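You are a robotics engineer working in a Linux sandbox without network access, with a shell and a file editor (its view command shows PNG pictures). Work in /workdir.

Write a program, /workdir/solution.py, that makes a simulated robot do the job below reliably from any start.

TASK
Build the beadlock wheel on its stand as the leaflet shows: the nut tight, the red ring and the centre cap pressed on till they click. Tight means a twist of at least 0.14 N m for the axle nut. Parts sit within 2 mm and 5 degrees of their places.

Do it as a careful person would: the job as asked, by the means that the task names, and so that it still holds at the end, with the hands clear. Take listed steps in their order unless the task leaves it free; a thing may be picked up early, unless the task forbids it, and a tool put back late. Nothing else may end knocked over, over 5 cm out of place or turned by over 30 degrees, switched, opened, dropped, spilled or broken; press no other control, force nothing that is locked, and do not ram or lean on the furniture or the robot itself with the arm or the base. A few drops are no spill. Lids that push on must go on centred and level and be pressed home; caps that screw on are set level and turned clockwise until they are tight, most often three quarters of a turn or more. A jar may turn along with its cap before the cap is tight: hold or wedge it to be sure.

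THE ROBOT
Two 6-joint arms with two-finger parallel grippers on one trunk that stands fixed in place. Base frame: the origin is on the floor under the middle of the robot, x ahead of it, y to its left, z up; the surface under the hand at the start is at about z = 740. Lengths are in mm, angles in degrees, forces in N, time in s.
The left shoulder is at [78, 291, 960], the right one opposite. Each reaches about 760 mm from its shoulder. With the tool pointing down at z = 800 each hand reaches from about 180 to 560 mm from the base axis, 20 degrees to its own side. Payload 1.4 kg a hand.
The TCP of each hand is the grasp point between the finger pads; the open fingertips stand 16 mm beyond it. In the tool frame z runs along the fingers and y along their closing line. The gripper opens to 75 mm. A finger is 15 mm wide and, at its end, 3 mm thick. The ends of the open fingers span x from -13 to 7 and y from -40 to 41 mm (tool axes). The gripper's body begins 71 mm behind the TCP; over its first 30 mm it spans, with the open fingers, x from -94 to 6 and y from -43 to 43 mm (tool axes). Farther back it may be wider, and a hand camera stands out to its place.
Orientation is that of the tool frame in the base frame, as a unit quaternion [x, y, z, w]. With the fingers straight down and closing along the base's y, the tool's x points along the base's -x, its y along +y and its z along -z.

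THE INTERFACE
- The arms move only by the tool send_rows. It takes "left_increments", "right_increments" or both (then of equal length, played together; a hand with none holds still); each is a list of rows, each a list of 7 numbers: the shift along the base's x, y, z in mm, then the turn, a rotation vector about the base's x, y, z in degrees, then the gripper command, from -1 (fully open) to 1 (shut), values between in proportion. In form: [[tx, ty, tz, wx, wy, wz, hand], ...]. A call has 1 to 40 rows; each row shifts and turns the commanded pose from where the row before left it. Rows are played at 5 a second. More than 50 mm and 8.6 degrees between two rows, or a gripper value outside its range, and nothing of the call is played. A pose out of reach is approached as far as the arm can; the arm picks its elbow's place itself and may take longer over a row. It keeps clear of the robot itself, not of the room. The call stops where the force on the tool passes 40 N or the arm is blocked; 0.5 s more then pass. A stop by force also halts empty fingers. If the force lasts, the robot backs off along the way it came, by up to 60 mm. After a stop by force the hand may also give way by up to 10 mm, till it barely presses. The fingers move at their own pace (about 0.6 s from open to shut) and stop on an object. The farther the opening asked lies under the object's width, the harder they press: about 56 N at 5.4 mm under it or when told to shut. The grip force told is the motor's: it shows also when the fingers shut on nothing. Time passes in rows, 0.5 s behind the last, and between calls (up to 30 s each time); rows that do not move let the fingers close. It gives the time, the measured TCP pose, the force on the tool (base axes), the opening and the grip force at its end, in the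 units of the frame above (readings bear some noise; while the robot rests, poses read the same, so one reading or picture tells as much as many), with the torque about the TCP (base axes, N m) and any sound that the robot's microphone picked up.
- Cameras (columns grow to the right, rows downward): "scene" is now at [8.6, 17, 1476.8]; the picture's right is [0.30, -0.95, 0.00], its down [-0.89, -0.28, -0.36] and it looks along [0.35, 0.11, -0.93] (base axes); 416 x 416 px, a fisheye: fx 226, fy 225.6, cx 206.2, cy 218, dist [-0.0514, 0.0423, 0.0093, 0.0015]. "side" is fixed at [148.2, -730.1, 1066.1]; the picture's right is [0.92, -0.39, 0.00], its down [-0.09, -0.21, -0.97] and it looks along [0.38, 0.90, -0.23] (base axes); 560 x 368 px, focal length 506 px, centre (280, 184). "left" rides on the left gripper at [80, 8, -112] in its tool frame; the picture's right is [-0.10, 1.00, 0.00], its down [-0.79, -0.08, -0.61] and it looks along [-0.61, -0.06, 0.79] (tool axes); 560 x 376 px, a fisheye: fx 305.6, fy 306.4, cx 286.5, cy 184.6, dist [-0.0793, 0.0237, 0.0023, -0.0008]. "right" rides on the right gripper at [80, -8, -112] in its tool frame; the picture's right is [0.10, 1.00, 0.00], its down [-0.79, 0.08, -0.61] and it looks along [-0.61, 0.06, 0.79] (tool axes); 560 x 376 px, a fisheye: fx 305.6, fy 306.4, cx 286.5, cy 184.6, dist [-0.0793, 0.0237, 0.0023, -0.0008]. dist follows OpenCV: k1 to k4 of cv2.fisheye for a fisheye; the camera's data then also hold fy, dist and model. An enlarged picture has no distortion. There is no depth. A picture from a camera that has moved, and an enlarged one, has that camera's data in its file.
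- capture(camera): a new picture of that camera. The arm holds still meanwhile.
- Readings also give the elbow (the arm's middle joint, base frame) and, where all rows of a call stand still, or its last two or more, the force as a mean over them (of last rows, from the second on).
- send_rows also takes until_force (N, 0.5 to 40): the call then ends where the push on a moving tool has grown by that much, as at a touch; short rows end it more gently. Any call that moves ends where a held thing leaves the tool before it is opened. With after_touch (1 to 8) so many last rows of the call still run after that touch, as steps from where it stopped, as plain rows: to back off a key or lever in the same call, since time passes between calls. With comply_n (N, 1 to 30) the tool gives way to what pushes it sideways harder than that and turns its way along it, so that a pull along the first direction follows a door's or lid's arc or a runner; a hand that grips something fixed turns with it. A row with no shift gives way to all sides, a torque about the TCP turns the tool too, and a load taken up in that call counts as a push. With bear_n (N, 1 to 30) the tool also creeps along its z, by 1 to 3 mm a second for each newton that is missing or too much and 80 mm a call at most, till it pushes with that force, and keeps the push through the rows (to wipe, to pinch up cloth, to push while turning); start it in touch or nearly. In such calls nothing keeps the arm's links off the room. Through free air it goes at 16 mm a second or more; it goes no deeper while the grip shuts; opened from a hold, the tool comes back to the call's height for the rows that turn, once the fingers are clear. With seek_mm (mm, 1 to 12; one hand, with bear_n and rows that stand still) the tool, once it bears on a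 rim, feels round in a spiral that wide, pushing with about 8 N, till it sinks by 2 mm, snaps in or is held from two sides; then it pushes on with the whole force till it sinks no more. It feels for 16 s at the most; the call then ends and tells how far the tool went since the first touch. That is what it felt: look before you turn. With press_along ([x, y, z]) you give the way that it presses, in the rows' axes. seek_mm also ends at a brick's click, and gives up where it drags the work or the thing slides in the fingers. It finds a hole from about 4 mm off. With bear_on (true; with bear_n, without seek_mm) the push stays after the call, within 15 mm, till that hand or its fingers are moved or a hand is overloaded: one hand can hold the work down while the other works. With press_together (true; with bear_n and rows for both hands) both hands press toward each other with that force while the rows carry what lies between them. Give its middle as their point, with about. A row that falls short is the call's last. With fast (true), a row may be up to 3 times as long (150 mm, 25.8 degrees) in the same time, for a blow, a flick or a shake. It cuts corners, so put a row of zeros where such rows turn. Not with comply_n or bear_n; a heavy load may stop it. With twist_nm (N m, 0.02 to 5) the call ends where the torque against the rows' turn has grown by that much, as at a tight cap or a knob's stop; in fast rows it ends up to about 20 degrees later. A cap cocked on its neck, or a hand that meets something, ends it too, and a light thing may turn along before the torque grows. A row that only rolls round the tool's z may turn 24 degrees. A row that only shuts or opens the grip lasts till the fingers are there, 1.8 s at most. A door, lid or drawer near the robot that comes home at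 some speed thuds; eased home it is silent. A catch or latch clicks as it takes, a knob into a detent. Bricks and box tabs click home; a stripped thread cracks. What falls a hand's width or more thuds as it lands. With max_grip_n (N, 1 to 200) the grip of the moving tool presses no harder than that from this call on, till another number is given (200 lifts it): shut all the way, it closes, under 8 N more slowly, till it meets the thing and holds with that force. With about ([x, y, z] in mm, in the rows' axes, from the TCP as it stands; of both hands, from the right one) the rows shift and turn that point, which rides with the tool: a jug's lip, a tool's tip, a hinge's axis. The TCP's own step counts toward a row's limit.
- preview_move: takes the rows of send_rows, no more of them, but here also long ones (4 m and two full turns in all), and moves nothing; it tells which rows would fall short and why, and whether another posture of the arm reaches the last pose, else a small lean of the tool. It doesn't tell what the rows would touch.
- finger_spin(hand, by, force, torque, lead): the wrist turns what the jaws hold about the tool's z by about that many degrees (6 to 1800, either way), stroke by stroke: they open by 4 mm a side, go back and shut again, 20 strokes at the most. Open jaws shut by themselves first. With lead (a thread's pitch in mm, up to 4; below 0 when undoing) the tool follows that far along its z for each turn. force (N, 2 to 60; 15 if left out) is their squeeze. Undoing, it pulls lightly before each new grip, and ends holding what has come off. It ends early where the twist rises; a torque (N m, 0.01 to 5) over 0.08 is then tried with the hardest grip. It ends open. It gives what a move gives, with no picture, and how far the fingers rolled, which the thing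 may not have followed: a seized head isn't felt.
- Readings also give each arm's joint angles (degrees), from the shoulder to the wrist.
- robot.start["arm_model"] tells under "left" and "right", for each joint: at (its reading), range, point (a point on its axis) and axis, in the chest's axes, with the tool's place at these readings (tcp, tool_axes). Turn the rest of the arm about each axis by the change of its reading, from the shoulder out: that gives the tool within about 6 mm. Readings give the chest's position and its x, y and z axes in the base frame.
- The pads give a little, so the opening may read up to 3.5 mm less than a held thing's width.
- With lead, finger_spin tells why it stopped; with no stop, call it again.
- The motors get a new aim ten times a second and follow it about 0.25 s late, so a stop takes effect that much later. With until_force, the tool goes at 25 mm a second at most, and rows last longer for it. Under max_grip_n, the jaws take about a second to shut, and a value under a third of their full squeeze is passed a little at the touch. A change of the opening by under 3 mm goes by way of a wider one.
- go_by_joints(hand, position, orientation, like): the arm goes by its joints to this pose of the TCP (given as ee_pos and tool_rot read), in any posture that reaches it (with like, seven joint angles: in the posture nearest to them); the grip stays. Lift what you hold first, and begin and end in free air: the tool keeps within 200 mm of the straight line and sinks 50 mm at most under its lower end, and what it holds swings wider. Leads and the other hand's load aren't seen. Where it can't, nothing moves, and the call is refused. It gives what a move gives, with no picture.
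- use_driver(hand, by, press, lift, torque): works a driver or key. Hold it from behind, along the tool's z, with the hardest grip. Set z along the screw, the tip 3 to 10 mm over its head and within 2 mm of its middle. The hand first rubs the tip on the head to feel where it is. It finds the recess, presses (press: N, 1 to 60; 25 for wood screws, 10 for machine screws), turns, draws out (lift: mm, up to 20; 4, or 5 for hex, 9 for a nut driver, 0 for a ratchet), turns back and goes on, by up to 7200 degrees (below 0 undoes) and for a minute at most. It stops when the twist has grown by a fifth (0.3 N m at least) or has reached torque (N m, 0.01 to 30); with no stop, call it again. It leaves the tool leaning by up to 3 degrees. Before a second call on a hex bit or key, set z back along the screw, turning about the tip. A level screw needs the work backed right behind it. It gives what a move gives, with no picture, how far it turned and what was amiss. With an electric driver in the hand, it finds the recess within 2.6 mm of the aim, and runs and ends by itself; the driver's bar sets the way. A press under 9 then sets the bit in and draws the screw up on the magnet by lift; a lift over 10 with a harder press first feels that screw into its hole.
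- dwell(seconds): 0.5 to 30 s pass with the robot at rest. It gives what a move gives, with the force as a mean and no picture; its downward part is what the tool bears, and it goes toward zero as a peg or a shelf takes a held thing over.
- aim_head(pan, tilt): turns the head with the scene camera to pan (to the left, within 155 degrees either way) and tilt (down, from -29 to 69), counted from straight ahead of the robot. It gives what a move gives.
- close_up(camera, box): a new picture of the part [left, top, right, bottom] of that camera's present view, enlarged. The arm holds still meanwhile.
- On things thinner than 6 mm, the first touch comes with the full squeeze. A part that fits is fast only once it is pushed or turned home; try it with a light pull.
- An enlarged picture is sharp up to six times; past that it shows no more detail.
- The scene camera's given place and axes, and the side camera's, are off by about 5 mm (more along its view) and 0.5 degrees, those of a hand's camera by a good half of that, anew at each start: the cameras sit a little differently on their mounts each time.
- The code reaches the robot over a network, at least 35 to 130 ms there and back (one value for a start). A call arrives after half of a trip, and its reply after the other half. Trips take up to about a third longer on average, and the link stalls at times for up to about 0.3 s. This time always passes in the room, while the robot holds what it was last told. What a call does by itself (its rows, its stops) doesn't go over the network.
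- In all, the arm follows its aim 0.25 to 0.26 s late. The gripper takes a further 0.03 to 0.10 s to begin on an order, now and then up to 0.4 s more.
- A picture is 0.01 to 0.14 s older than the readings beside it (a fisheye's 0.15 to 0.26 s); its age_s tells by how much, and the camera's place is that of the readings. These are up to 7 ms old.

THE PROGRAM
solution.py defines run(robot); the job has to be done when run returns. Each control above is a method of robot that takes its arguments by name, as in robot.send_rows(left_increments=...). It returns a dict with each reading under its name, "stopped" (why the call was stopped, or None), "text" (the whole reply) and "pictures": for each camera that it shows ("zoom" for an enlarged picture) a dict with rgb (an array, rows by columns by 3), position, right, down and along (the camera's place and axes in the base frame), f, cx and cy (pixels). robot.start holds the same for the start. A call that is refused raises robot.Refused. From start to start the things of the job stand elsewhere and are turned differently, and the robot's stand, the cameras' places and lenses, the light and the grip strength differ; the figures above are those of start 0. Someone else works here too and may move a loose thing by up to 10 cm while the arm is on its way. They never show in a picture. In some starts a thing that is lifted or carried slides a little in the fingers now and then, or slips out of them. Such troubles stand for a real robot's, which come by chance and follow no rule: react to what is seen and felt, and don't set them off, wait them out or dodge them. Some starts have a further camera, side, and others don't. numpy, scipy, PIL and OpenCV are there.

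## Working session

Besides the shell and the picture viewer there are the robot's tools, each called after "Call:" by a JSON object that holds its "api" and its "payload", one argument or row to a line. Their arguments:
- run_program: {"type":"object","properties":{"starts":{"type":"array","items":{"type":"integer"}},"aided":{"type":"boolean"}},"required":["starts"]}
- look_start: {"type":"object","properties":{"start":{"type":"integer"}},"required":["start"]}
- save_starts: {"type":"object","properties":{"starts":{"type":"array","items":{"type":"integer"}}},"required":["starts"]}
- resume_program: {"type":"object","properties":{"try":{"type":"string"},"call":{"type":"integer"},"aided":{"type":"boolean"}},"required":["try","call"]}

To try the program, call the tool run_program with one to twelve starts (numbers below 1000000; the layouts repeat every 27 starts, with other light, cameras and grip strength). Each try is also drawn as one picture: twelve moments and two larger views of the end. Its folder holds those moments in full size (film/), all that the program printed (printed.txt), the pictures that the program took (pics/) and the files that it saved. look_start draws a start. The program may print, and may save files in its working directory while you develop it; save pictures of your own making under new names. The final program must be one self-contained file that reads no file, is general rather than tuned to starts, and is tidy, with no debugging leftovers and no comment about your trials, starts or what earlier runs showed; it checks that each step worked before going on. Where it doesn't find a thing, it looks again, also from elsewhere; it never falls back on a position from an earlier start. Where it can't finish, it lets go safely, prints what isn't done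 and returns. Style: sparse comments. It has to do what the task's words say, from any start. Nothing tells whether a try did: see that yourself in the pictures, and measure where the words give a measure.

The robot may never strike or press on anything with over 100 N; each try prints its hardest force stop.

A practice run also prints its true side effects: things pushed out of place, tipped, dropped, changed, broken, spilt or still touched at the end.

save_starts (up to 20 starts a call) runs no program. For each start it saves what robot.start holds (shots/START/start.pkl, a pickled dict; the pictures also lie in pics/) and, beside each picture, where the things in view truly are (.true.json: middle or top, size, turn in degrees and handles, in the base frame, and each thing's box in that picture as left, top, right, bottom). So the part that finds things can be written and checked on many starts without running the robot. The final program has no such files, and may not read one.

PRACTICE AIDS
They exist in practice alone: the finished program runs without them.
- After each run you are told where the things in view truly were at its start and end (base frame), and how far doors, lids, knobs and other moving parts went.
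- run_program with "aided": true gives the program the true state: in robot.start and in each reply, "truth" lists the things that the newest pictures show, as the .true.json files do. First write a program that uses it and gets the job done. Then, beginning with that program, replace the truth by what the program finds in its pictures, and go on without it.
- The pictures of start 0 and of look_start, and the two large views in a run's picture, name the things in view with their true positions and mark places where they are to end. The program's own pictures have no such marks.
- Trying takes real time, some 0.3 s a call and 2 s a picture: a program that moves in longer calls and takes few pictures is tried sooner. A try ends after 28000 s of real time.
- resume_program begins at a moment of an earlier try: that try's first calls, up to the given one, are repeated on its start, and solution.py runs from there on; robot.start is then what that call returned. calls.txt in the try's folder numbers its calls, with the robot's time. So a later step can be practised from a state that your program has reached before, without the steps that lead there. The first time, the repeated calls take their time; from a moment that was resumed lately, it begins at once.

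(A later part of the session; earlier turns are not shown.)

```bash
cd /workdir && wc -l base.py grid.py model.py parts.py sight.py arm.py plan.py bench.py job.py && cat final.sh build.sh && cat job.py
```

```text
   157 base.py
    92 grid.py
   286 model.py
    44 parts.py
   138 sight.py
   265 arm.py
   236 plan.py
   259 bench.py
   606 job.py
  2083 total
#!/bin/bash
# builds the final solution.py: the sources without the logging calls
cd /workdir; cat base.py grid.py model.py parts.py sight.py arm.py plan.py bench.py job.py | grep -vE '^\s*(note|show|dump)\(' | sed 's/Job(timed(robot))/Job(robot)/' > solution.py
python3 -m py_compile solution.py; grep -nE 'note\(|show\(|dump\(|timed' solution.py; wc solution.py
#!/bin/bash
cd /workdir; cat base.py grid.py model.py parts.py sight.py arm.py plan.py bench.py "$@" > solution.py; python3 -m py_compile solution.py


class Step:
    """A part, the grip on it, its foot's heights over the table (at first touch, when surely on, when let go, when
    home), and the fingers' opening for pushing on it."""

    def __init__(self, shape, grip, mouth, on, let_go, seat, push=None):
        self.shape, self.name, self.grip, self.push = shape, NAMES[shape], grip, push
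        self.mouth, self.on, self.let_go, self.seat = mouth, on, let_go, seat


STEPS = [Step(HUB, Pinch(14, 32, 17, 27), 73, 67, 25.5, 25.5),
         Step(BACK, Pinch(56, 72, 0, 2, feel=True), 50, 44, 17.5, 17.5),
         Step(TYRE, WallPinch(), 23.5, 22, 19.5, 19.5, push=66),
         Step(BRASS, Pinch(50.7, 66, 17, 21.5), 59.5, 53.5, 47, 30, push=44),
         Step(FRONT, Pinch(43.4, 49, 21, 23, feel=True), 54.5, 48.5, 43.5, 43.5),
         Step(NUT, Pinch(20, 36, 5.5, 9), 73, 69.3, 67.5, 61.3),
         Step(RING, Pinch(58, 72, 0, 2.5, feel=True), 67.5, 66, 64, 64, push=48),
         Step(CAP, Pinch(19, 36, 3, 6), 78.5, 77, 73, 73, push=0)]
THREAD_PITCH, TIGHT, AMPLE_TWIST = 1.0, 0.14, 0.24
PECKS = [(0, 0), (0, 0), (1.2, 0), (-1.2, 0), (0, 1.2), (0, -1.2), (2.4, 0), (-2.4, 0)]


class Job:
    def __init__(self, robot):
        self.robot, self.room = robot, Room()
        self.eyes = Eyes(robot, self.room)
        self.arms = [Arm(robot, "left"), Arm(robot, "right")]
        self.working, self.grip, self.seen_stand, self.hex_yaw = None, None, None, None
        self.failed, self.taken_by, self.fast, self.pushes = [], None, False, 0

    def park(self, arm, wider=0):
        if arm.tool.p[2] < TRAVEL - 10:
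            arm.move(aloft(arm.tool), hold=0)
        arm.swing(arm.joints(Pose([215, (325 + wider) * arm.sign, 990], tool_axes(wider * arm.sign, 0))))

    def travel(self, arm, goal):
        way, stopped = arm.tool.to(goal), None
        if np.linalg.norm(way[:2]) > 25 or np.linalg.norm(way[3:]) > 12:
            q = posture(arm, aloft(goal))[0]
            if q is None:
                raise Trouble("a pose is out of the %s arm's reach" % arm.side)
            if arm.tool.p[2] < TRAVEL - 10:
                arm.move(aloft(arm.tool), hold=0)
            stopped = arm.swing(q, 0)
        if stopped or arm.move(goal, hold=2):
            raise Trouble("the %s arm was stopped on its way" % arm.side)

    def use(self, arm):
        """Clears the table for an arm and, the first time, finds how its hand and camera truly stand."""
        if self.working not in (None, arm):
            self.park(self.working)
        self.working, stand = arm, self.room.stand.p
        for back, aside in ((0, 0), (60, 0), (30, 25), (30, -25)):
            if arm in self.eyes.anchored:
                return
            out = np.r_[(stand - arm.kin.pts[0])[:2], 0]
            point = stand - unit(out) * (max(np.linalg.norm(out) - 500, 0) + back) + 140 * UP
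            arm.open_to(75, 0)
            self.travel(arm, Pose(point, tool_axes(arm.bearing(stand) + aside, 20)))
            if self.eyes.fit_fingers(arm):
                self.eyes.anchor(arm)
        if arm not in self.eyes.anchored:
            raise Trouble("the %s hand's camera did not find the stand" % arm.side)

    def landing(self, arm, step, held):
        yaw = self.hex_yaw if step.shape in (BACK, FRONT) else None
        return best_landing(arm, self.room, held, step.grip.opening, self.room.stand.at([0, 0, step.let_go]), yaw)

    def plan(self, step):
        """The grip, arm, heading and lean to take a part with, and spots to shift it to if that grip can't mount it."""
        room, shape, place = self.room, step.shape, self.room.places[step.shape]
        grip = step.grip if place.tilt < TOPPLED or shape is TYRE else WaistPinch(shape, place)

        def direct(place):
            return best_grip(self.arms, room, shape, grip, grip.mounting, place,
                             lambda arm, held: self.landing(arm, step, held)[0] + 0.7 * (arm is not self.working), self.failed)

        def shifted(spots):
            return best_grip(spots, room, shape, grip, grip.leans, place,
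                             lambda arm, held: best_rest(arm, room, shape, held, grip.opening, spots[arm])[0], self.failed)

        if grip is step.grip:
            spots = dict.fromkeys(self.arms)
            cost, *way = direct(place)
        else:
            spots = {arm: room.free_spots(shape, arm)[:9:4] for arm in self.arms}
            cost, *way = shifted(spots)
        note("plan", cost, way[0] and way[0].side, np.array(way[1:]), place.tilt)
        if cost > 14 and grip is step.grip:
            for arm in sorted(self.arms, key=lambda arm: np.linalg.norm(arm.kin.pts[0] - place.p)):
                for spot in room.free_spots(shape, arm)[:12:2]:
                    detour, *first = shifted({arm: [spot]})
                    if detour < np.inf and direct(Pose(spot))[0] < 14:
                        note("relay", detour, arm.side, first[1:], spot)
                        return (grip, *first, [spot])
        if cost == np.inf:
            raise NoGrip("neither arm can take the " + step.name)
        return (grip, *way, spots[way[0]])

    def sight(self, arm, shape, reach):
        """Looks at a part from where the hand stands. Tells whether it lies within `reach` of its known place."""
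        self.eyes.fix(arm)
        place = self.eyes.locate(arm, shape, self.room.places[shape], reach)
        if place is None:
            self.room.moved.add(shape)
            self.find(shape, self.room.places[shape].p)
        else:
            self.room.places[shape] = place
        return place is not None

    def view(self, point):
        """Brings a hand's camera over a point of the table. Gives the arm, or None if neither gets there."""
        ways = []
        for arm, (lean, ahead) in itertools.product(self.arms, {10: 55, 0: 25, 20: 90, 30: 140, -20: -30}.items()):
            heading = arm.bearing(point)
            tool = Pose(point + turn([0, 0, heading]) @ [-ahead, 0, 150], tool_axes(heading, lean))
            ways.append((pose_cost(arm, self.room, tool, 75, ()) + abs(lean - 5) / 10 + 3 * (arm is not self.working), arm, tool))
        cost, arm, tool = min(ways, key=lambda way: way[0])
        if cost == np.inf:
            return None
        self.use(arm)
        arm.open_to(75, 0)
        self.travel(arm, tool)
        self.eyes.fix(arm)
        return arm

    def scan(self, shape, near, thorough):
        """Searches the table for a part, nearest places first; if thorough, each place from a viewpoint of its own."""
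        grid = self.room.layout.at([(x, y, 0) for x in (-170, -40, 90) for y in range(-260, 261, 130)])
        points = [near * [1, 1, 0] + TABLE * UP] + sorted(grid, key=lambda point: np.linalg.norm(point - near))
        unseen = set(range(len(points)))
        for i, point in enumerate(points):
            arm = self.view(point) if thorough or i in unseen else None
            if arm is None:
                continue
            for j in [i] + [j for j in sorted(unseen - {i}) if self.eyes.sees(arm, points[j])]:
                unseen.discard(j)
                place = self.eyes.look_round(arm, shape, points[j])
                if place is not None:
                    self.room.places[shape] = place
                    return True
        return False

    def find(self, shape, near):
        """Finds a part with the hand cameras. Before a second search, checks that no other part was mistaken for it."""
        places = self.room.places
        places.pop(shape, None)
        if self.scan(shape, near, False):
            return
        for other, place in list(places.items()):
            arm = self.view(place.p)
            if arm is None or self.eyes.locate(arm, other, place, 20) is None:
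                del places[other]
        if not self.scan(shape, near, True):
            raise Trouble("the %s is nowhere to be seen" % NAMES[shape])

    def fetch(self, step):
        """Takes a part in a grip that can mount it, and gives the arm."""
        shape, seen_by = step.shape, None
        for _ in range(14):
            grip, arm, heading, lean, spots = self.plan(step)
            self.grip, self.taken_by = grip, (arm, heading, lean)
            self.use(arm)
            arm.open_to(grip.opening, 0)
            self.travel(arm, grip.on(self.room.places[shape], heading, lean).shifted(UP * (62 - grip.low)))
            if arm is not seen_by:
                seen_by = arm if self.sight(arm, shape, 20) else None
                continue
            seen_by = None
            if self.grasp(arm, shape, heading, lean):
                if spots is None:
                    return arm
                self.set_down(arm, spots)
        raise Trouble("the %s could not be taken" % step.name)

    def grasp(self, arm, shape, heading, lean):
        room, grip = self.room, self.grip
        goal = grip.on(room.places[shape], heading, lean)
        above = shape.levels(room.places[shape])[1] - goal.at(hand_points(grip.opening)[0])[:, 2].min() + 8
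        for _ in range(4):
            if arm.hover(goal, above, grip.slope(goal)):
                raise Trouble("the %s arm was stopped over the %s" % (arm.side, NAMES[shape]))
            if not self.sight(arm, shape, 6):
                return False
            goal = grip.on(room.places[shape], aligned(shape, room.places[shape], heading), lean)
            note("above", arm.tool.to(goal.shifted(arm.slope * above)), arm.astray(goal, above))
            if arm.astray(goal, above) < 2.5:
                break
        room.handled |= {shape} - {TYRE}
        arm.sink(goal, 1.5 * grip.feel)
        note("down", arm.tool.to(goal), arm.force)
        arm.relax()
        arm.open_to(0, 4)
        note("gap", arm.gap, grip.width, arm.tool.to(goal), arm.force)
        if abs(arm.gap + 1 - grip.width) > (4 if shape is TYRE else 2.5):
            self.failed.append(self.taken_by)
            arm.open_to(grip.opening, 4)
            return False
        self.eyes.in_grip(arm, shape, room.places.pop(shape))
        arm.span = arm.gap
        arm.rise(40, hold=2)
        pic = self.eyes.snap(arm, shape.middle(arm.tool @ arm.taken), 2 * min(shape.radius, 40) + 50)
        self.eyes.in_hand(pic, arm, settled=False)
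        return True

    def let_go(self, arm, grip):
        arm.relax()
        arm.holding = []
        arm.open_to(min(arm.gap + 1 + min(12, grip.opening - arm.gap), 75), 4)
        arm.move(arm.tool.shifted(-25 * arm.tool.R[:, 2] if isinstance(grip, WallPinch) else 12 * UP), 4, 0)
        arm.move(aloft(arm.tool).shifted(-UP * 15), 15, 2)

    def set_down(self, arm, spots):
        shape, held = arm.holding[0]
        goal = best_rest(arm, self.room, shape, held, self.grip.opening, spots)[1]
        if goal is None:
            raise Trouble("the %s can't be put down" % NAMES[shape])
        self.travel(arm, goal.shifted(UP * 30))
        self.eyes.fix(arm)
        arm.hover(goal, 10)
        arm.sink(goal)
        arm.press(3)
        now = arm.tool @ held
        note("set down", arm.tool.to(goal), now.tilt, shape.levels(now), arm.force)
        if now.tilt < 20:
            self.room.places[shape] = Pose([*now.p[:2], TABLE], turn([0, 0, now.yaw]))
        self.let_go(arm, self.grip)
        if now.tilt >= 20:
            self.find(shape, now.p)

    def look(self, arm):
        """Looks at the stand, and gives the pose of the held part over it."""
        self.seen_stand = self.eyes.at_stand(arm) or self.eyes.at_stand(arm)
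        if self.seen_stand is None:
            raise StandLost("the stand is not where it was")
        return self.seen_stand.inv() @ arm.tool @ arm.holding[0][1] if arm.holding else None

    def over(self, arm, yaw, point):
        return Pose(self.seen_stand.at(point), turn([0, 0, yaw])) @ arm.holding[0][1].inv()

    def line_up(self, arm, yaw, point):
        """Rehearses the dive to a point, stopping short of it, till the part is seen to come down true."""
        for _ in range(3):
            arm.hover(self.over(arm, yaw, point), 7)
            seen = self.look(arm)
            note(" rehearse", seen.p - point - 7 * UP, seen.tilt)
            if np.linalg.norm((seen.p - point)[:2]) < 1.1 and seen.tilt < 2.5:
                break

    def enter(self, arm, step):
        """Brings the held part down past the point where it first meets the stack."""
        cost, yaw = self.landing(arm, step, arm.holding[0][1])
        if cost == np.inf:
            raise Trouble("the %s can't be mounted from this grip" % step.name)
        self.seen_stand = self.room.stand
        self.travel(arm, self.over(arm, yaw, [0, 0, 92]))
        self.look(arm)
        outward = self.room.stand.R.T @ turn([0, 0, arm.bearing(self.room.stand.p)])
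        for peck in PECKS:
            point = outward @ [*peck, step.mouth - 3]
            self.line_up(arm, yaw, point)
            arm.sink(self.over(arm, yaw, point), 1)
            if "snap" in arm.heard:
                return yaw
            seen = self.look(arm)
            note(" try", seen.p, seen.tilt, arm.force, arm.heard)
            if seen.p[2] > step.mouth - 1.5:
                arm.wiggle(1.5, 3 * step.shape.sixfold)
                seen = self.look(arm)
                note(" wiggle", seen.p, seen.tilt, arm.force, arm.heard)
            if step.on < seen.p[2] < step.mouth - 1.5:
                arm.move(self.over(arm, yaw, [0, 0, step.on - 3]), 3, 2)
                seen = self.look(arm)
                note(" deeper", seen.p, seen.tilt, arm.force, arm.heard)
            if step.on < seen.p[2] < step.mouth + 0.7 and step.shape is TYRE:
                seen = self.press_home(arm, step)
            if seen.p[2] <= step.on:
                return yaw
            if step.shape is not TYRE and 1.2 < abs(seen.p[2] - step.mouth) < 6:
                self.eyes.felt_at(arm, step.mouth - seen.p[2])
        raise Trouble("the %s would not go on" % step.name)

    def mount(self, arm, step):
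        """Puts the held part on the stack and lets go. Gives its yaw."""
        arm.heard = ""
        yaw = self.enter(arm, step)
        if step.shape in (RING, CAP):
            self.fast = self.click_home(arm)
        elif step.shape is NUT:
            arm.press(4)
        else:
            arm.move(self.over(arm, yaw, [0, 0, step.let_go]), 5)
            note("lowered", arm.force)
            if step.let_go == step.seat:
                self.press_home(arm, step)
        self.let_go(arm, step.grip)
        return yaw

    def press_home(self, arm, step):
        for force in (5, 7, 10):
            arm.press(force)
            seen = self.look(arm)
            note("pressed", seen.p, seen.tilt, arm.force)
            if seen.p[2] < step.seat + 2:
                return seen
            arm.wiggle(1.5, 3 * step.shape.sixfold)
        return self.look(arm)

    def clicks(self, arm, forces):
        for force in forces:
            if "snap" not in arm.heard:
                arm.press(force)
                note("press", force, arm.force, arm.heard)
        return "snap" in arm.heard

    def holds(self, arm):
        """Tries the gripped part with a light pull."""
        arm.relax()
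        start = arm.tool
        for height in (4, 7, 9):
            arm.move(start.shifted(UP * height), 3, 2)
            note("pull", arm.tool.p[2] - start.p[2], arm.force)
            if arm.tool.p[2] > start.p[2] + 4.5:
                arm.move(start, 3)
                return False
        return True

    def click_home(self, arm):
        """Presses the gripped part on. A click can go unheard, so a pull settles the doubt."""
        for forces in ((4, 9, 14, 19), (10, 17, 23)):
            if self.clicks(arm, forces) or self.holds(arm):
                return True
            arm.press(5)
            arm.wiggle()
        return "snap" in arm.heard

    def on_stack(self, arm, step, yaw=0.0):
        """The pose over the stand of a part that sits on the stack, or None."""
        room, shape = self.room, step.shape
        room.built.append((shape, Pose([0, 0, step.seat], turn([0, 0, yaw - room.stand.yaw]))))
        try:
            self.look(arm)
        finally:
            room.built.pop()
        stand = self.seen_stand
        pic = self.eyes.snap(arm, stand.at([0, 0, step.seat + shape.height - 5]), 110)
        stack = [(part, stand @ room.stand.inv() @ pose) for part, pose in room.stacked()]
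        fits = []
        for z in np.arange(step.seat, step.mouth + 9, 3):
            pose = Pose(stand.at([0, 0, z]), turn([0, 0, yaw]))
            if shape.sixfold and fits:
                pose = best_yaw(pic, shape, pose, stack)
            fits.append(refine(pic, shape, pose, [0.5, 0.5, 2, 1.5, 1.5, 10], stack, widths=COARSE_TO_FINE))
            if fits[-1][1] > 0.58:
                break
        note("on stack", np.array([(stand.local(pose.p)[2], score) for pose, score in fits]).T)
        pose, score = max(fits, key=lambda fit: fit[1] + 0.05 * (fit is fits[0]))
        note("placed", stand.local(pose.p), pose.yaw - yaw, pose.tilt, score)
        show("placed", pic, [(shape, pose)], stack)
        if shape is HUB:
            self.hex_yaw = pose.yaw
        if shape is BRASS:
            others = [body for body in stack if body[0] is not HUB] + [(shape, pose)]
            hub = best_yaw(pic, HUB, stand @ room.built[0][1], others)
            hub, sure = refine(pic, HUB, hub, [0.5, 0.5, 1, 0.3, 0.3, 5], others)
            self.hex_yaw = hub.yaw if sure > 0.35 else self.hex_yaw
            note("hub", stand.local(hub.p), hub.yaw, sure)
        return stand.inv() @ pose if score > 0.35 else None

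    def push(self, step, seen):
        """Pushes a part on the stack home with the fingertips, where it stands highest."""
        tips = Pinch(0, step.push, 0, 1.5)
        top = Pose(self.room.stand.at([0, 0, seen.p[2] + step.shape.height]))
        high = self.room.stand.R @ -seen.R[:, 2]
        across = np.degrees(np.arctan2(high[1], high[0])) + 90

        def cost(way):
            arm, heading, lean = way[1:]
            return (way[0] + 0.7 * (arm is not self.working) + abs(np.sin(np.radians(heading - across))) * seen.tilt
                    + pose_cost(arm, self.room, tips.tool(top.p, heading, lean), step.push, (AXLE,)))

        _, arm, heading, lean = min(grips(self.arms, step.shape, {10: 0, 20: 1, 0: 1, 30: 3}, top), key=cost)
        self.use(arm)
        arm.open_to(step.push, 0)
        self.travel(arm, tips.tool(top.p + 25 * UP, heading, lean))
        for _ in range(2):
            self.look(arm)
            goal = tips.tool(self.seen_stand.at(top.p - self.room.stand.p), heading, lean)
            arm.hover(goal, 8)
        arm.heard = ""
        arm.sink(goal, 2)
        if step.shape in (RING, CAP):
            self.pushes += 1
            self.fast |= self.clicks(arm, (4, 9, 14, 19, 23)) or self.pushes > 1
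        else:
            arm.press(6)
            arm.press(10)
        arm.relax()
        arm.move(aloft(arm.tool).shifted(-UP * 15), 10)
        arm.open_to(step.grip.opening)

    def sweep(self, step):
        """The arm and the lean that can turn the nut farthest at a stroke, and the stroke's first and last headings."""
        foot, ways = self.room.stand.at([0, 0, step.seat]), []
        for arm, (lean, cost) in itertools.product(self.arms, {10: 0, 20: 10, 0: 20, 30: 40}.items()):
            headings = arm.bearing(foot) + np.arange(100, -101, -10)
            free = [pose_cost(arm, self.room, step.grip.tool(foot, heading, lean), 30, (AXLE,)) < 9.5 for heading in headings]
            for ok, run in itertools.groupby(zip(free, headings), key=lambda pair: pair[0]):
                span = [heading for _, heading in run]
                if ok and len(span) > 4:
                    ways.append((span[0] - span[-1] - cost - 40 * (arm is not self.working), arm, lean, span[0], span[-1]))
        if not ways:
            raise Trouble("neither arm can turn the nut")
        return max(ways, key=lambda way: way[0])[1:]

    def arc(self, arm, step, lean, z, first, last, stride):
        """Joint angles for the hand as it turns round the axle."""
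        path = []
        for heading in np.linspace(first, last, int(np.ceil(abs(last - first) / stride)) + 1)[1:]:
            path.append(arm.joints(step.grip.tool(self.seen_stand.at([0, 0, z]), heading, lean), path[-1] if path else None))
        return path

    def stroke(self, arm, step, lean, z, first, last, squeeze, stride):
        """Grips the nut, and gives the aims that turn it while bearing on it lightly."""
        arm.move(step.grip.tool(self.seen_stand.at([0, 0, z]), first, lean), hold=0)
        arm.open_to(0, 5, max_grip_n=squeeze)
        push = arm.give(-UP * 3)
        return [aim + push for aim in arm.leads(self.arc(arm, step, lean, z - 0.5, first, last, stride))]

    def back_stroke(self, arm, step, lean, z, first, last):
        arm.open_to(30, 2)
        arm.send(arm.leads(self.arc(arm, step, lean, z, last, first, 16)), 2, fast=True)

    def screw(self, step, z):
        """Runs the nut down with a light grip, which slips before it can do harm, and then tightens it."""
        arm, lean, first, last = self.sweep(step)
        note("sweep", arm.side, lean, first - last)
        self.use(arm)
        arm.open_to(30, 0)
        self.travel(arm, step.grip.tool(self.room.stand.at([0, 0, z + 25]), first, lean))
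        self.look(arm)
        arm.hover(step.grip.tool(self.seen_stand.at([0, 0, z]), first, lean), 8)
        self.look(arm)
        arm.sink(step.grip.tool(self.seen_stand.at([0, 0, z]), first, lean))
        advance, idle, running = THREAD_PITCH * (first - last) / 360, 0, []
        while z > step.seat + 0.7:
            before = z
            for _ in range(int(np.clip((z - step.seat) / advance, 1, 5))):
                arm.send(self.stroke(arm, step, lean, z, first, last, 14, 12), 3, fast=True)
                note("stroke", z, arm.gap, arm.force, arm.torque, arm.aim - arm.q)
                running.append(arm.twist)
                z -= advance
                self.back_stroke(arm, step, lean, z, first, last)
            z = self.nut_height(arm, z, before)
            idle = idle + 1 if z > before - 0.2 else 0
            if idle and z < step.seat + 1.5:
                break
            if idle > 1:
                raise Trouble("the nut does not run down its thread")
        self.tighten(arm, step, lean, first, last, max(np.median(running or [0.13]), 0.08))
        self.let_go(arm, step.grip)

    def tighten(self, arm, step, lean, first, last, friction):
        """Turns on with the full grip, a little at a time, till the twist beyond the wrist's friction is ample."""
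        most = 0.0
        for _ in range(int(1500 / (first - last)) + 1):
            aims = self.stroke(arm, step, lean, step.seat + 0.2, first, last, 200, 6)
            while aims:
                count = 3 if most < TIGHT else 2
                arm.send(aims[:count], 3)
                aims, most = aims[count:], max(most, arm.twist - friction)
                note("twist", arm.torque, arm.gap, (arm.aim - arm.q)[5], arm.heard, arm.twist - friction)
                if most > AMPLE_TWIST:
                    return
            arm.relax()
            self.back_stroke(arm, step, lean, step.seat, first, last)
        if most < 1.3 * TIGHT:
            raise Trouble("the nut would not tighten")

    def nut_height(self, arm, low, high):
        self.look(arm)
        stand = self.seen_stand
        pic = self.eyes.snap(arm, stand.at([0, 0, low + 10]), 60)
        stack = [(part, stand @ at) for part, at in self.room.built]
        pose, score = max((refine(pic, NUT, Pose(stand.at([0, 0, z])), [0.4, 0.4, 2, 0.5, 0.5, 0], stack, widths=COARSE_TO_FINE)
                           for z in (low - 3, low - 1.5, low, high)), key=lambda fit: fit[1])
        note("  nut", stand.local(pose.p), score)
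        show("nut", pic, [(NUT, pose)], stack)
        if score < 0.3:
            raise Trouble("the nut is not seen on the axle")
        return stand.local(pose.p)[2]

    def finish(self, step, seen):
        """Brings a part that sits on the stack home. Tells whether it is."""
        shape = step.shape
        if shape is NUT and seen.p[2] < step.let_go + 2 and seen.tilt < 5:
            self.screw(step, seen.p[2])
            return True
        home = seen.p[2] < step.seat + 2 and seen.tilt < 3
        if home and (self.fast or shape not in (RING, CAP)):
            return True
        if step.push is not None and seen.p[2] < (step.let_go if shape is BRASS else step.mouth + 3):
            self.push(step, seen)
        else:
            self.room.places[shape] = self.room.stand @ Pose(seen.p, turn([0, 0, seen.yaw]))
        return False

    def recover(self, step, mishap):
        """Frees the hand after a mishap. Gives where the part was last."""
        arm, room = self.working, self.room
        last = (arm.tool @ arm.holding[0][1]).p if arm.holding else room.places.get(step.shape, room.stand).p
        note("RECOVER", last, arm.gap)
        self.fast |= "snap" in arm.heard
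        if self.taken_by and not isinstance(mishap, Slipped):
            self.failed.append(self.taken_by)
        if arm.holding and not isinstance(mishap, Slipped):
            self.put_aside(arm)
        else:
            arm.holding = []
            arm.open_to(max(step.grip.opening, arm.gap), max_grip_n=200)
            arm.move(aloft(arm.tool), 10)
        if isinstance(mishap, StandLost):
            self.view(room.stand.p)
            self.eyes.find_stand(self.working)
        if isinstance(mishap, NoGrip):
            self.find(step.shape, last)
        return last

    def put_aside(self, arm):
        arm.relax()
        arm.move(aloft(arm.tool), 8)
        self.set_down(arm, self.room.free_spots(arm.holding[0][0], arm)[:20])

    def build(self, step):
        """Gets one part home, whatever state a mishap has left it in."""
        room, shape = self.room, step.shape
        self.failed, self.taken_by, self.fast, self.pushes = [], None, False, 0
        for arm in self.arms:
            arm.heard = ""
        last, yaw, mishap = room.stand.p, 0.0, None
        for _ in range(8):
            try:
                if mishap:
                    trouble, mishap = mishap, None
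                    last = self.recover(step, trouble)
                    if shape not in room.places and room.by_stand(last, 70):
                        self.view(room.stand.p)
                if shape in room.places:
                    yaw, last = self.mount(self.fetch(step), step), room.stand.p
                seen = self.on_stack(self.working, step, yaw) if room.by_stand(last, 70) else None
                if seen is None:
                    self.find(shape, last)
                elif self.finish(step, seen):
                    room.built.append((shape, Pose([0, 0, step.seat], turn([0, 0, seen.yaw]))))
                    return
            except (Trouble, self.robot.Refused) as trouble:
                note("MISHAP", repr(trouble))
                mishap = trouble
        raise mishap or Trouble("the %s would not go home" % step.name)

    def begin(self):
        """Surveys the table with the hands in two places, since they hide some of it, and finds the rest from close by."""
        pics = self.eyes.head_views(10)
        for pan, wider in ((10, 0), (25, 14), (-10, 14)):
            for arm in self.arms:
                self.park(arm, wider)
            pics += self.eyes.head_views(pan)
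            if self.eyes.survey(pics):
                break
        else:
            raise Trouble("the stand is nowhere to be seen")
        for arm in sorted(self.arms, key=lambda arm: np.linalg.norm(arm.kin.pts[0] - self.room.stand.p)):
            with contextlib.suppress(Trouble):
                self.use(arm)
        for step in STEPS * 2:
            if step.shape not in self.room.places:
                self.find(step.shape, self.room.stand.p)

    def leave(self):
        """Puts down what a hand still holds, and takes the hands away."""
        arm = self.working
        if arm is None:
            return
        if arm.holding:
            try:
                self.put_aside(arm)
            except (Trouble, self.robot.Refused) as trouble:
                print("A part could not be put down:", trouble)
        arm.open_to(min(arm.gap + 10, 75))
        self.park(arm)


def run(robot):
    job, todo = Job(timed(robot)), list(STEPS)
    try:
        job.begin()
        while todo:
            note("=====", todo[0].name, robot.start["time"], timed.report())
            job.build(todo[0])
            todo.pop(0)
        print("The wheel is built.")
    except (Trouble, robot.Refused) as trouble:
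        print("Not done: %s (%s)." % (", ".join(step.name for step in todo), trouble))
    job.leave()
    note("=====", timed.report())
```

```bash
cd /workdir && cat plan.py
```

```text
TRAVEL = TABLE + 135
SHOULDER_PLATE = np.array([164.0, 435, 868])
SIDE_WALL, LINK_RADIUS = 375, 45
TOPPLED = 30
WAISTS = {HUB: (14, 18), BACK: (56, 2), BRASS: (50.7, 13), FRONT: (56, 19), NUT: (20, 6), RING: (58, 3.5), CAP: (19, 4.5)}  # width, z


class Grip:
    def on(self, place, heading, lean):
        """The tool's pose on a part, which may stand askew."""
        return self.tool(place.p, heading, lean).turned(turn([0, 0, place.toward]) @ [0, place.tilt, 0], place.p)


class Pinch(Grip):
    """A grip across a part: its width there, the opening before it, the heights of the fingertips and of the contact."""

    def __init__(self, width, opening, low, bite, feel=False):
        self.width, self.opening, self.low, self.bite, self.feel = width, opening, low, bite, feel
        self.leans, self.mounting = {0: 0.8, 10: 0.5, 20: 1.5, 30: 4, 40: 6, 45: 8, 50: 9, 52: 10, -20: 5, -30: 7}, (0, 10, 20, 30)

    def tool(self, foot, heading, lean):
        edge = [(x, 0, z) for z, x, _, _ in FINGER[:5]] + [(x, 0, z) for z, _, x, _ in FINGER[4::-1]]
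        pad = np.array(edge) @ tool_axes(0, lean).T
        level = pad[:, 2].min() + self.bite - self.low
        cuts = [a[0] + (b - a)[0] * (level - a[2]) / (b - a)[2] for a, b in zip(pad, np.roll(pad, 1, 0)) if (a[2] < level) != (b[2] < level)]
        middle = min(np.mean(cuts), min(cuts) + 9)
        return Pose(foot, turn([0, 0, heading])) @ Pose([-middle, 0, self.bite - level], tool_axes(0, lean))

    def slope(self, tool):
        return UP


class WaistPinch(Pinch):
    """A grip for turning a part that lies on its side or its head."""

    def __init__(self, shape, place):
        width, self.waist = WAISTS[shape]
        over_ground = place.at([0, 0, self.waist])[2] - shape.levels(place)[0]
        super().__init__(width, min(width + 18, 74), -min(over_ground - 1, max(self.waist, 3.5), 5), 0)
        self.leans = dict.fromkeys((-45, -40, -35, -30, -15, 0, 15, 30, 40, 45, 50, 55, 60), 0)

    def on(self, place, heading, lean):
        return self.tool(place.at([0, 0, self.waist]), heading, lean)


class WallPinch(Grip):
    """A slanting grip on the tyre's wall: one finger on the bore's edge, the other off the table under the shoulder."""

    width, opening, low, feel = 43, 58, 0, True
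    leans = mounting = {45: 0.3, -45: 0.3, 40: 0, -40: 0}

    def slope(self, tool):
        return UP - 0.6 * tool.R[:, 2] * [1, 1, 0]

    def tool(self, foot, heading, lean):
        c, s = np.cos(np.radians(lean)), abs(np.sin(np.radians(lean)))
        r, z = np.array([53, 2.5 * s]) + self.opening / 2 * np.array([-c, s]) + 15.5 * np.array([s, c])
        return Pose(foot, turn([0, 0, heading])) @ Pose([-3.5, -np.sign(lean) * r, z], turn([lean, 0, 0]) @ tool_axes(0, 0))


def hand_points(gap):
    """Points on the fingers, and on the gripper's body, wrist, camera and line of sight, in the tool's frame."""
    fingers = [(x, s * (gap / 2 + y), z) for z, x0, x1, t in FINGER for x in np.linspace(x0, x1, 4) for y in (0, t) for s in (-1, 1)]
    body = [(x, y * wide, z) for x in np.linspace(-94, 10, 6) for y in np.linspace(-1, 1, 5) for wide, z in ((44, -71), (66, -101))]
    wrist = [(-45 + 42 * np.cos(a), 42 * np.sin(a), z) for a in np.arange(8) * np.pi / 4 for z in (-130, -170, -210)]
    lens = [(80, 0, -112) + turn([0, -38, 0]) @ c for c in itertools.product((-15, 0, 15), (-23, 0, 23), (-28, 4))]
    boom = [(x, 0, -100 - x / 3) for x in (25, 45, 65)]
    sight = [(80 * t, 0, -112 * t) for t in (0.7, 0.8, 0.9)]
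    return np.array(fingers, float), np.array(body + wrist + lens + boom + sight, float)


def off_plate(pts):
    return np.max(np.c_[pts[:, 0], np.abs(pts[:, 1]), pts[:, 2]] - SHOULDER_PLATE, axis=1)


class Room:
    """What the hands must keep off."""

    def __init__(self):
        self.layout, self.stand, self.places, self.built = None, None, {}, []
        self.moved, self.handled = set(), set()

    def stacked(self):
        return [(AXLE, self.stand)] + [(shape, self.stand @ at) for shape, at in self.built]

    def stack(self):
        return Group([(STAND, Pose([0, 0, 0])), *self.built])

    def besides(self, shape):
        return [(other, pose) for other, pose in self.places.items() if other is not shape] + self.stacked()

    def by_stand(self, point, reach):
        return np.linalg.norm((point - self.stand.p)[:2]) < reach

    def may_hold(self, shape, point):
        """Whether a part could lie at a point: off the other things, and short of the leaflet unless it has strayed."""
        taken = [(self.stand.p, 55)] + [(pose.p, other.radius) for other, pose in self.places.items() if other is not shape]
        far = 240 if shape in self.moved else 195 - shape.radius
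        return -212 < self.layout.local(point)[0] < far and all(
            np.linalg.norm((point - p)[:2]) > r + min(shape.radius, 25) - 6 for p, r in taken)

    def distance(self, pts, without=()):
        z, found = pts[:, 2], [off_plate(pts)]
        on_stand = np.abs(self.stand.local(pts))
        found.append(np.max(on_stand - [55, 62, 12], axis=1))
        for shape, pose in [*self.places.items(), *self.stacked()]:
            if shape not in without and not (AXLE in without and pose.p[2] > TABLE + 5):
                found.append(np.maximum(np.hypot(*(pts - pose.p).T[:2]) - shape.radius, z - pose.p[2] - shape.height))
        return np.min(found, axis=0)

    def free_spots(self, shape, arm):
        """Places on the mat where a part can be put down, handiest first."""
        spots = self.layout.at([(x, y, 0) for x in range(-150, 51, 25) for y in range(-175, 176, 25)])
        room = self.distance(spots + 5 * UP, (shape,)) - shape.radius
        cost = np.abs(np.linalg.norm((spots - arm.kin.pts[0])[:, :2], axis=1) - 420) - 3 * np.minimum(room, 50)
        return [spots[i] for i in np.argsort(cost) if room[i] > 22 and spots[i, 0] > 275]

    def off_wall(self, pts):
        return SIDE_WALL - self.layout.local(pts)[:, 1].max()

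    def clearance(self, tool, gap, without=()):
        fingers, body = (tool.at(pts) for pts in hand_points(gap))
        off_leaflet = (145 - self.layout.local(body) @ [0.8, 0, -0.6]).min()
        return min(self.distance(fingers, without).min() + 3, self.distance(body).min() - 4, body[:, 2].min() - TABLE - 4,
                   off_leaflet, self.off_wall(body))


def posture(arm, tool):
    """Joint angles for a pose, and a cost that grows as they near their limits."""
    out = tool.p[:2] - arm.kin.pts[0, :2]
    if np.linalg.norm(out) > 740:
        return None, np.inf
    bearing = np.degrees(np.arctan2(out[1], out[0]))
    seed = arm.kin.q0 + [0, 10, 0, 0, 0, 0]
    here = arm.kin.forward(seed)[0].p[:2] - arm.kin.pts[0, :2]
    seed[0] += (bearing - np.degrees(np.arctan2(here[1], here[0]))) * arm.kin.axes[0, 2]
    seed[5] = 0
    q = arm.cal.joints(tool, seed, 2)
    if q is None:
        return None, np.inf
    margin = np.minimum(q - arm.kin.lim[:, 0], arm.kin.lim[:, 1] - q)
    return (q, np.exp(([0, 0, 24, 0, 0, 0] - margin) / [10, 10, 18, 6, 10, 14]).sum() * 6) if margin.min() > 3 else (None, np.inf)


def aloft(tool):
    return tool.shifted(UP * max(TRAVEL - tool.p[2], 0))


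def pose_cost(arm, room, tool, gap, without):
    """How awkward it is to come down on a pose from the travelling height."""
    strain, free = 0.0, np.inf
    for pose in (tool, aloft(tool)):
        q, cost = posture(arm, pose)
        if q is None:
            return np.inf
        told, joints, _ = arm.kin.forward(q)
        strain = max(strain, cost)
        free = min(free, room.clearance(pose, gap, without), off_plate(told.at(np.vstack(hand_points(gap)))).min() - 6,
                   room.off_wall(joints[2:] + pose.p - told.p) - LINK_RADIUS)
        if free < 2:
            return np.inf
    return strain + 15 * np.exp(-free / 5)


def sixths(angle):
    return (angle + 30) % 60 - 30


def best_landing(arm, room, held, gap, foot, yaw=None):
    """The cost and the yaw of the best way to set a held part upright on a spot; `yaw` is asked up to sixths of a turn."""
    ahead = (Pose([0, 0, 0], tool_axes(arm.bearing(foot), 0)) @ held).yaw
    yaws = ahead + np.arange(-120, 121, 20) if yaw is None else ahead + sixths(yaw - ahead) + np.arange(-120, 121, 60)
    best = (np.inf, None)
    for y in sorted(yaws, key=lambda y: abs(y - ahead)):
        if abs(y - ahead) / 60 < best[0]:
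            tool = Pose(foot, turn([0, 0, y])) @ held.inv()
            best = min(best, (abs(y - ahead) / 60 + pose_cost(arm, room, tool, gap, (AXLE,)), y), key=lambda b: b[0])
    return best


def best_rest(arm, room, shape, held, gap, spots):
    """The cost and the tool's pose for putting a held part on one of some spots, as nearly upright as the hand allows."""
    best = (np.inf, None)
    for tilt, (i, spot) in itertools.product(sorted(range(-110, 111, 5), key=abs), enumerate(spots)):
        cost = 0.3 * abs(tilt) + tilt ** 2 / 300 + 0.1 * i
        part = Pose([0, 0, 0], turn(tilt * held.R[1]))
        tool = part @ held.inv()
        fingers, body = (tool.at(pts)[:, 2].min() for pts in hand_points(gap))
        ground = Pose([*shape.middle(part)[:2], min(shape.levels(part)[0], fingers + 1)])
        if cost < best[0] and body > ground.p[2]:
            more, yaw = best_landing(arm, room, tool.inv() @ ground, gap, spot)
            if cost + more < best[0]:
                best = cost + more, Pose(spot, turn([0, 0, yaw])) @ ground.inv() @ tool
    return best


def aligned(shape, place, heading):
    """The nearest heading at which the fingers meet a part squarely."""
    if TOPPLED < place.tilt < 170:
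        return heading + (place.toward - heading + 90) % 180 - 90
    return heading + sixths(place.yaw - heading) * (shape is HUB)


def grips(arms, shape, leans, place):
    """The ways to take a part, cheapest first by their lean and twist: cost, arm, heading and lean."""
    ways = []
    for arm, (lean, cost) in itertools.product(arms, leans.items()):
        bearing = arm.bearing(place.p)
        twists = np.arange(-120, 121, 15) if cost < 6 else np.arange(-60, 61, 5)
        for heading in np.unique(aligned(shape, place, bearing + twists).round(2)):
            ways.append((cost + abs(heading - bearing) / 60, arm, heading, lean))
    return sorted(ways, key=lambda way: way[0])


def best_grip(arms, room, shape, grip, leans, place, onward, failed=()):
    """The best way to take a part; onward(arm, held) is the cost of what follows."""
    best, later = (np.inf, None, None, None), {}
    without = (shape, AXLE) if shape.levels(place)[0] > TABLE + 15 else (shape,)
    for cost, arm, heading, lean in grips(arms, shape, {lean: grip.leans[lean] for lean in leans}, place):
        if cost >= best[0]:
            break
        cost += 3 * sum(way[0] is arm and abs(way[1] - heading) < 25 and abs(way[2] - lean) < 8 for way in failed)
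        tool = grip.on(place, heading, lean)
        held = tool.inv() @ place
        alike = arm, *held.R[:, 2].round(2), round(sixths(place.yaw - heading)) * (shape.sixfold and place.tilt < TOPPLED)
        if cost + later.get(alike, 0) < best[0]:
            cost += pose_cost(arm, room, tool, grip.opening, without)
            if cost < best[0] and shape is TYRE:
                if pose_cost(arm, room, tool.shifted(70 * grip.slope(tool)), grip.opening, without) == np.inf:
                    continue
            if cost < best[0] and alike not in later:
                later[alike] = onward(arm, held)
            best = min(best, (cost + later.get(alike, 0), arm, heading, lean), key=lambda b: b[0])
    return best
```

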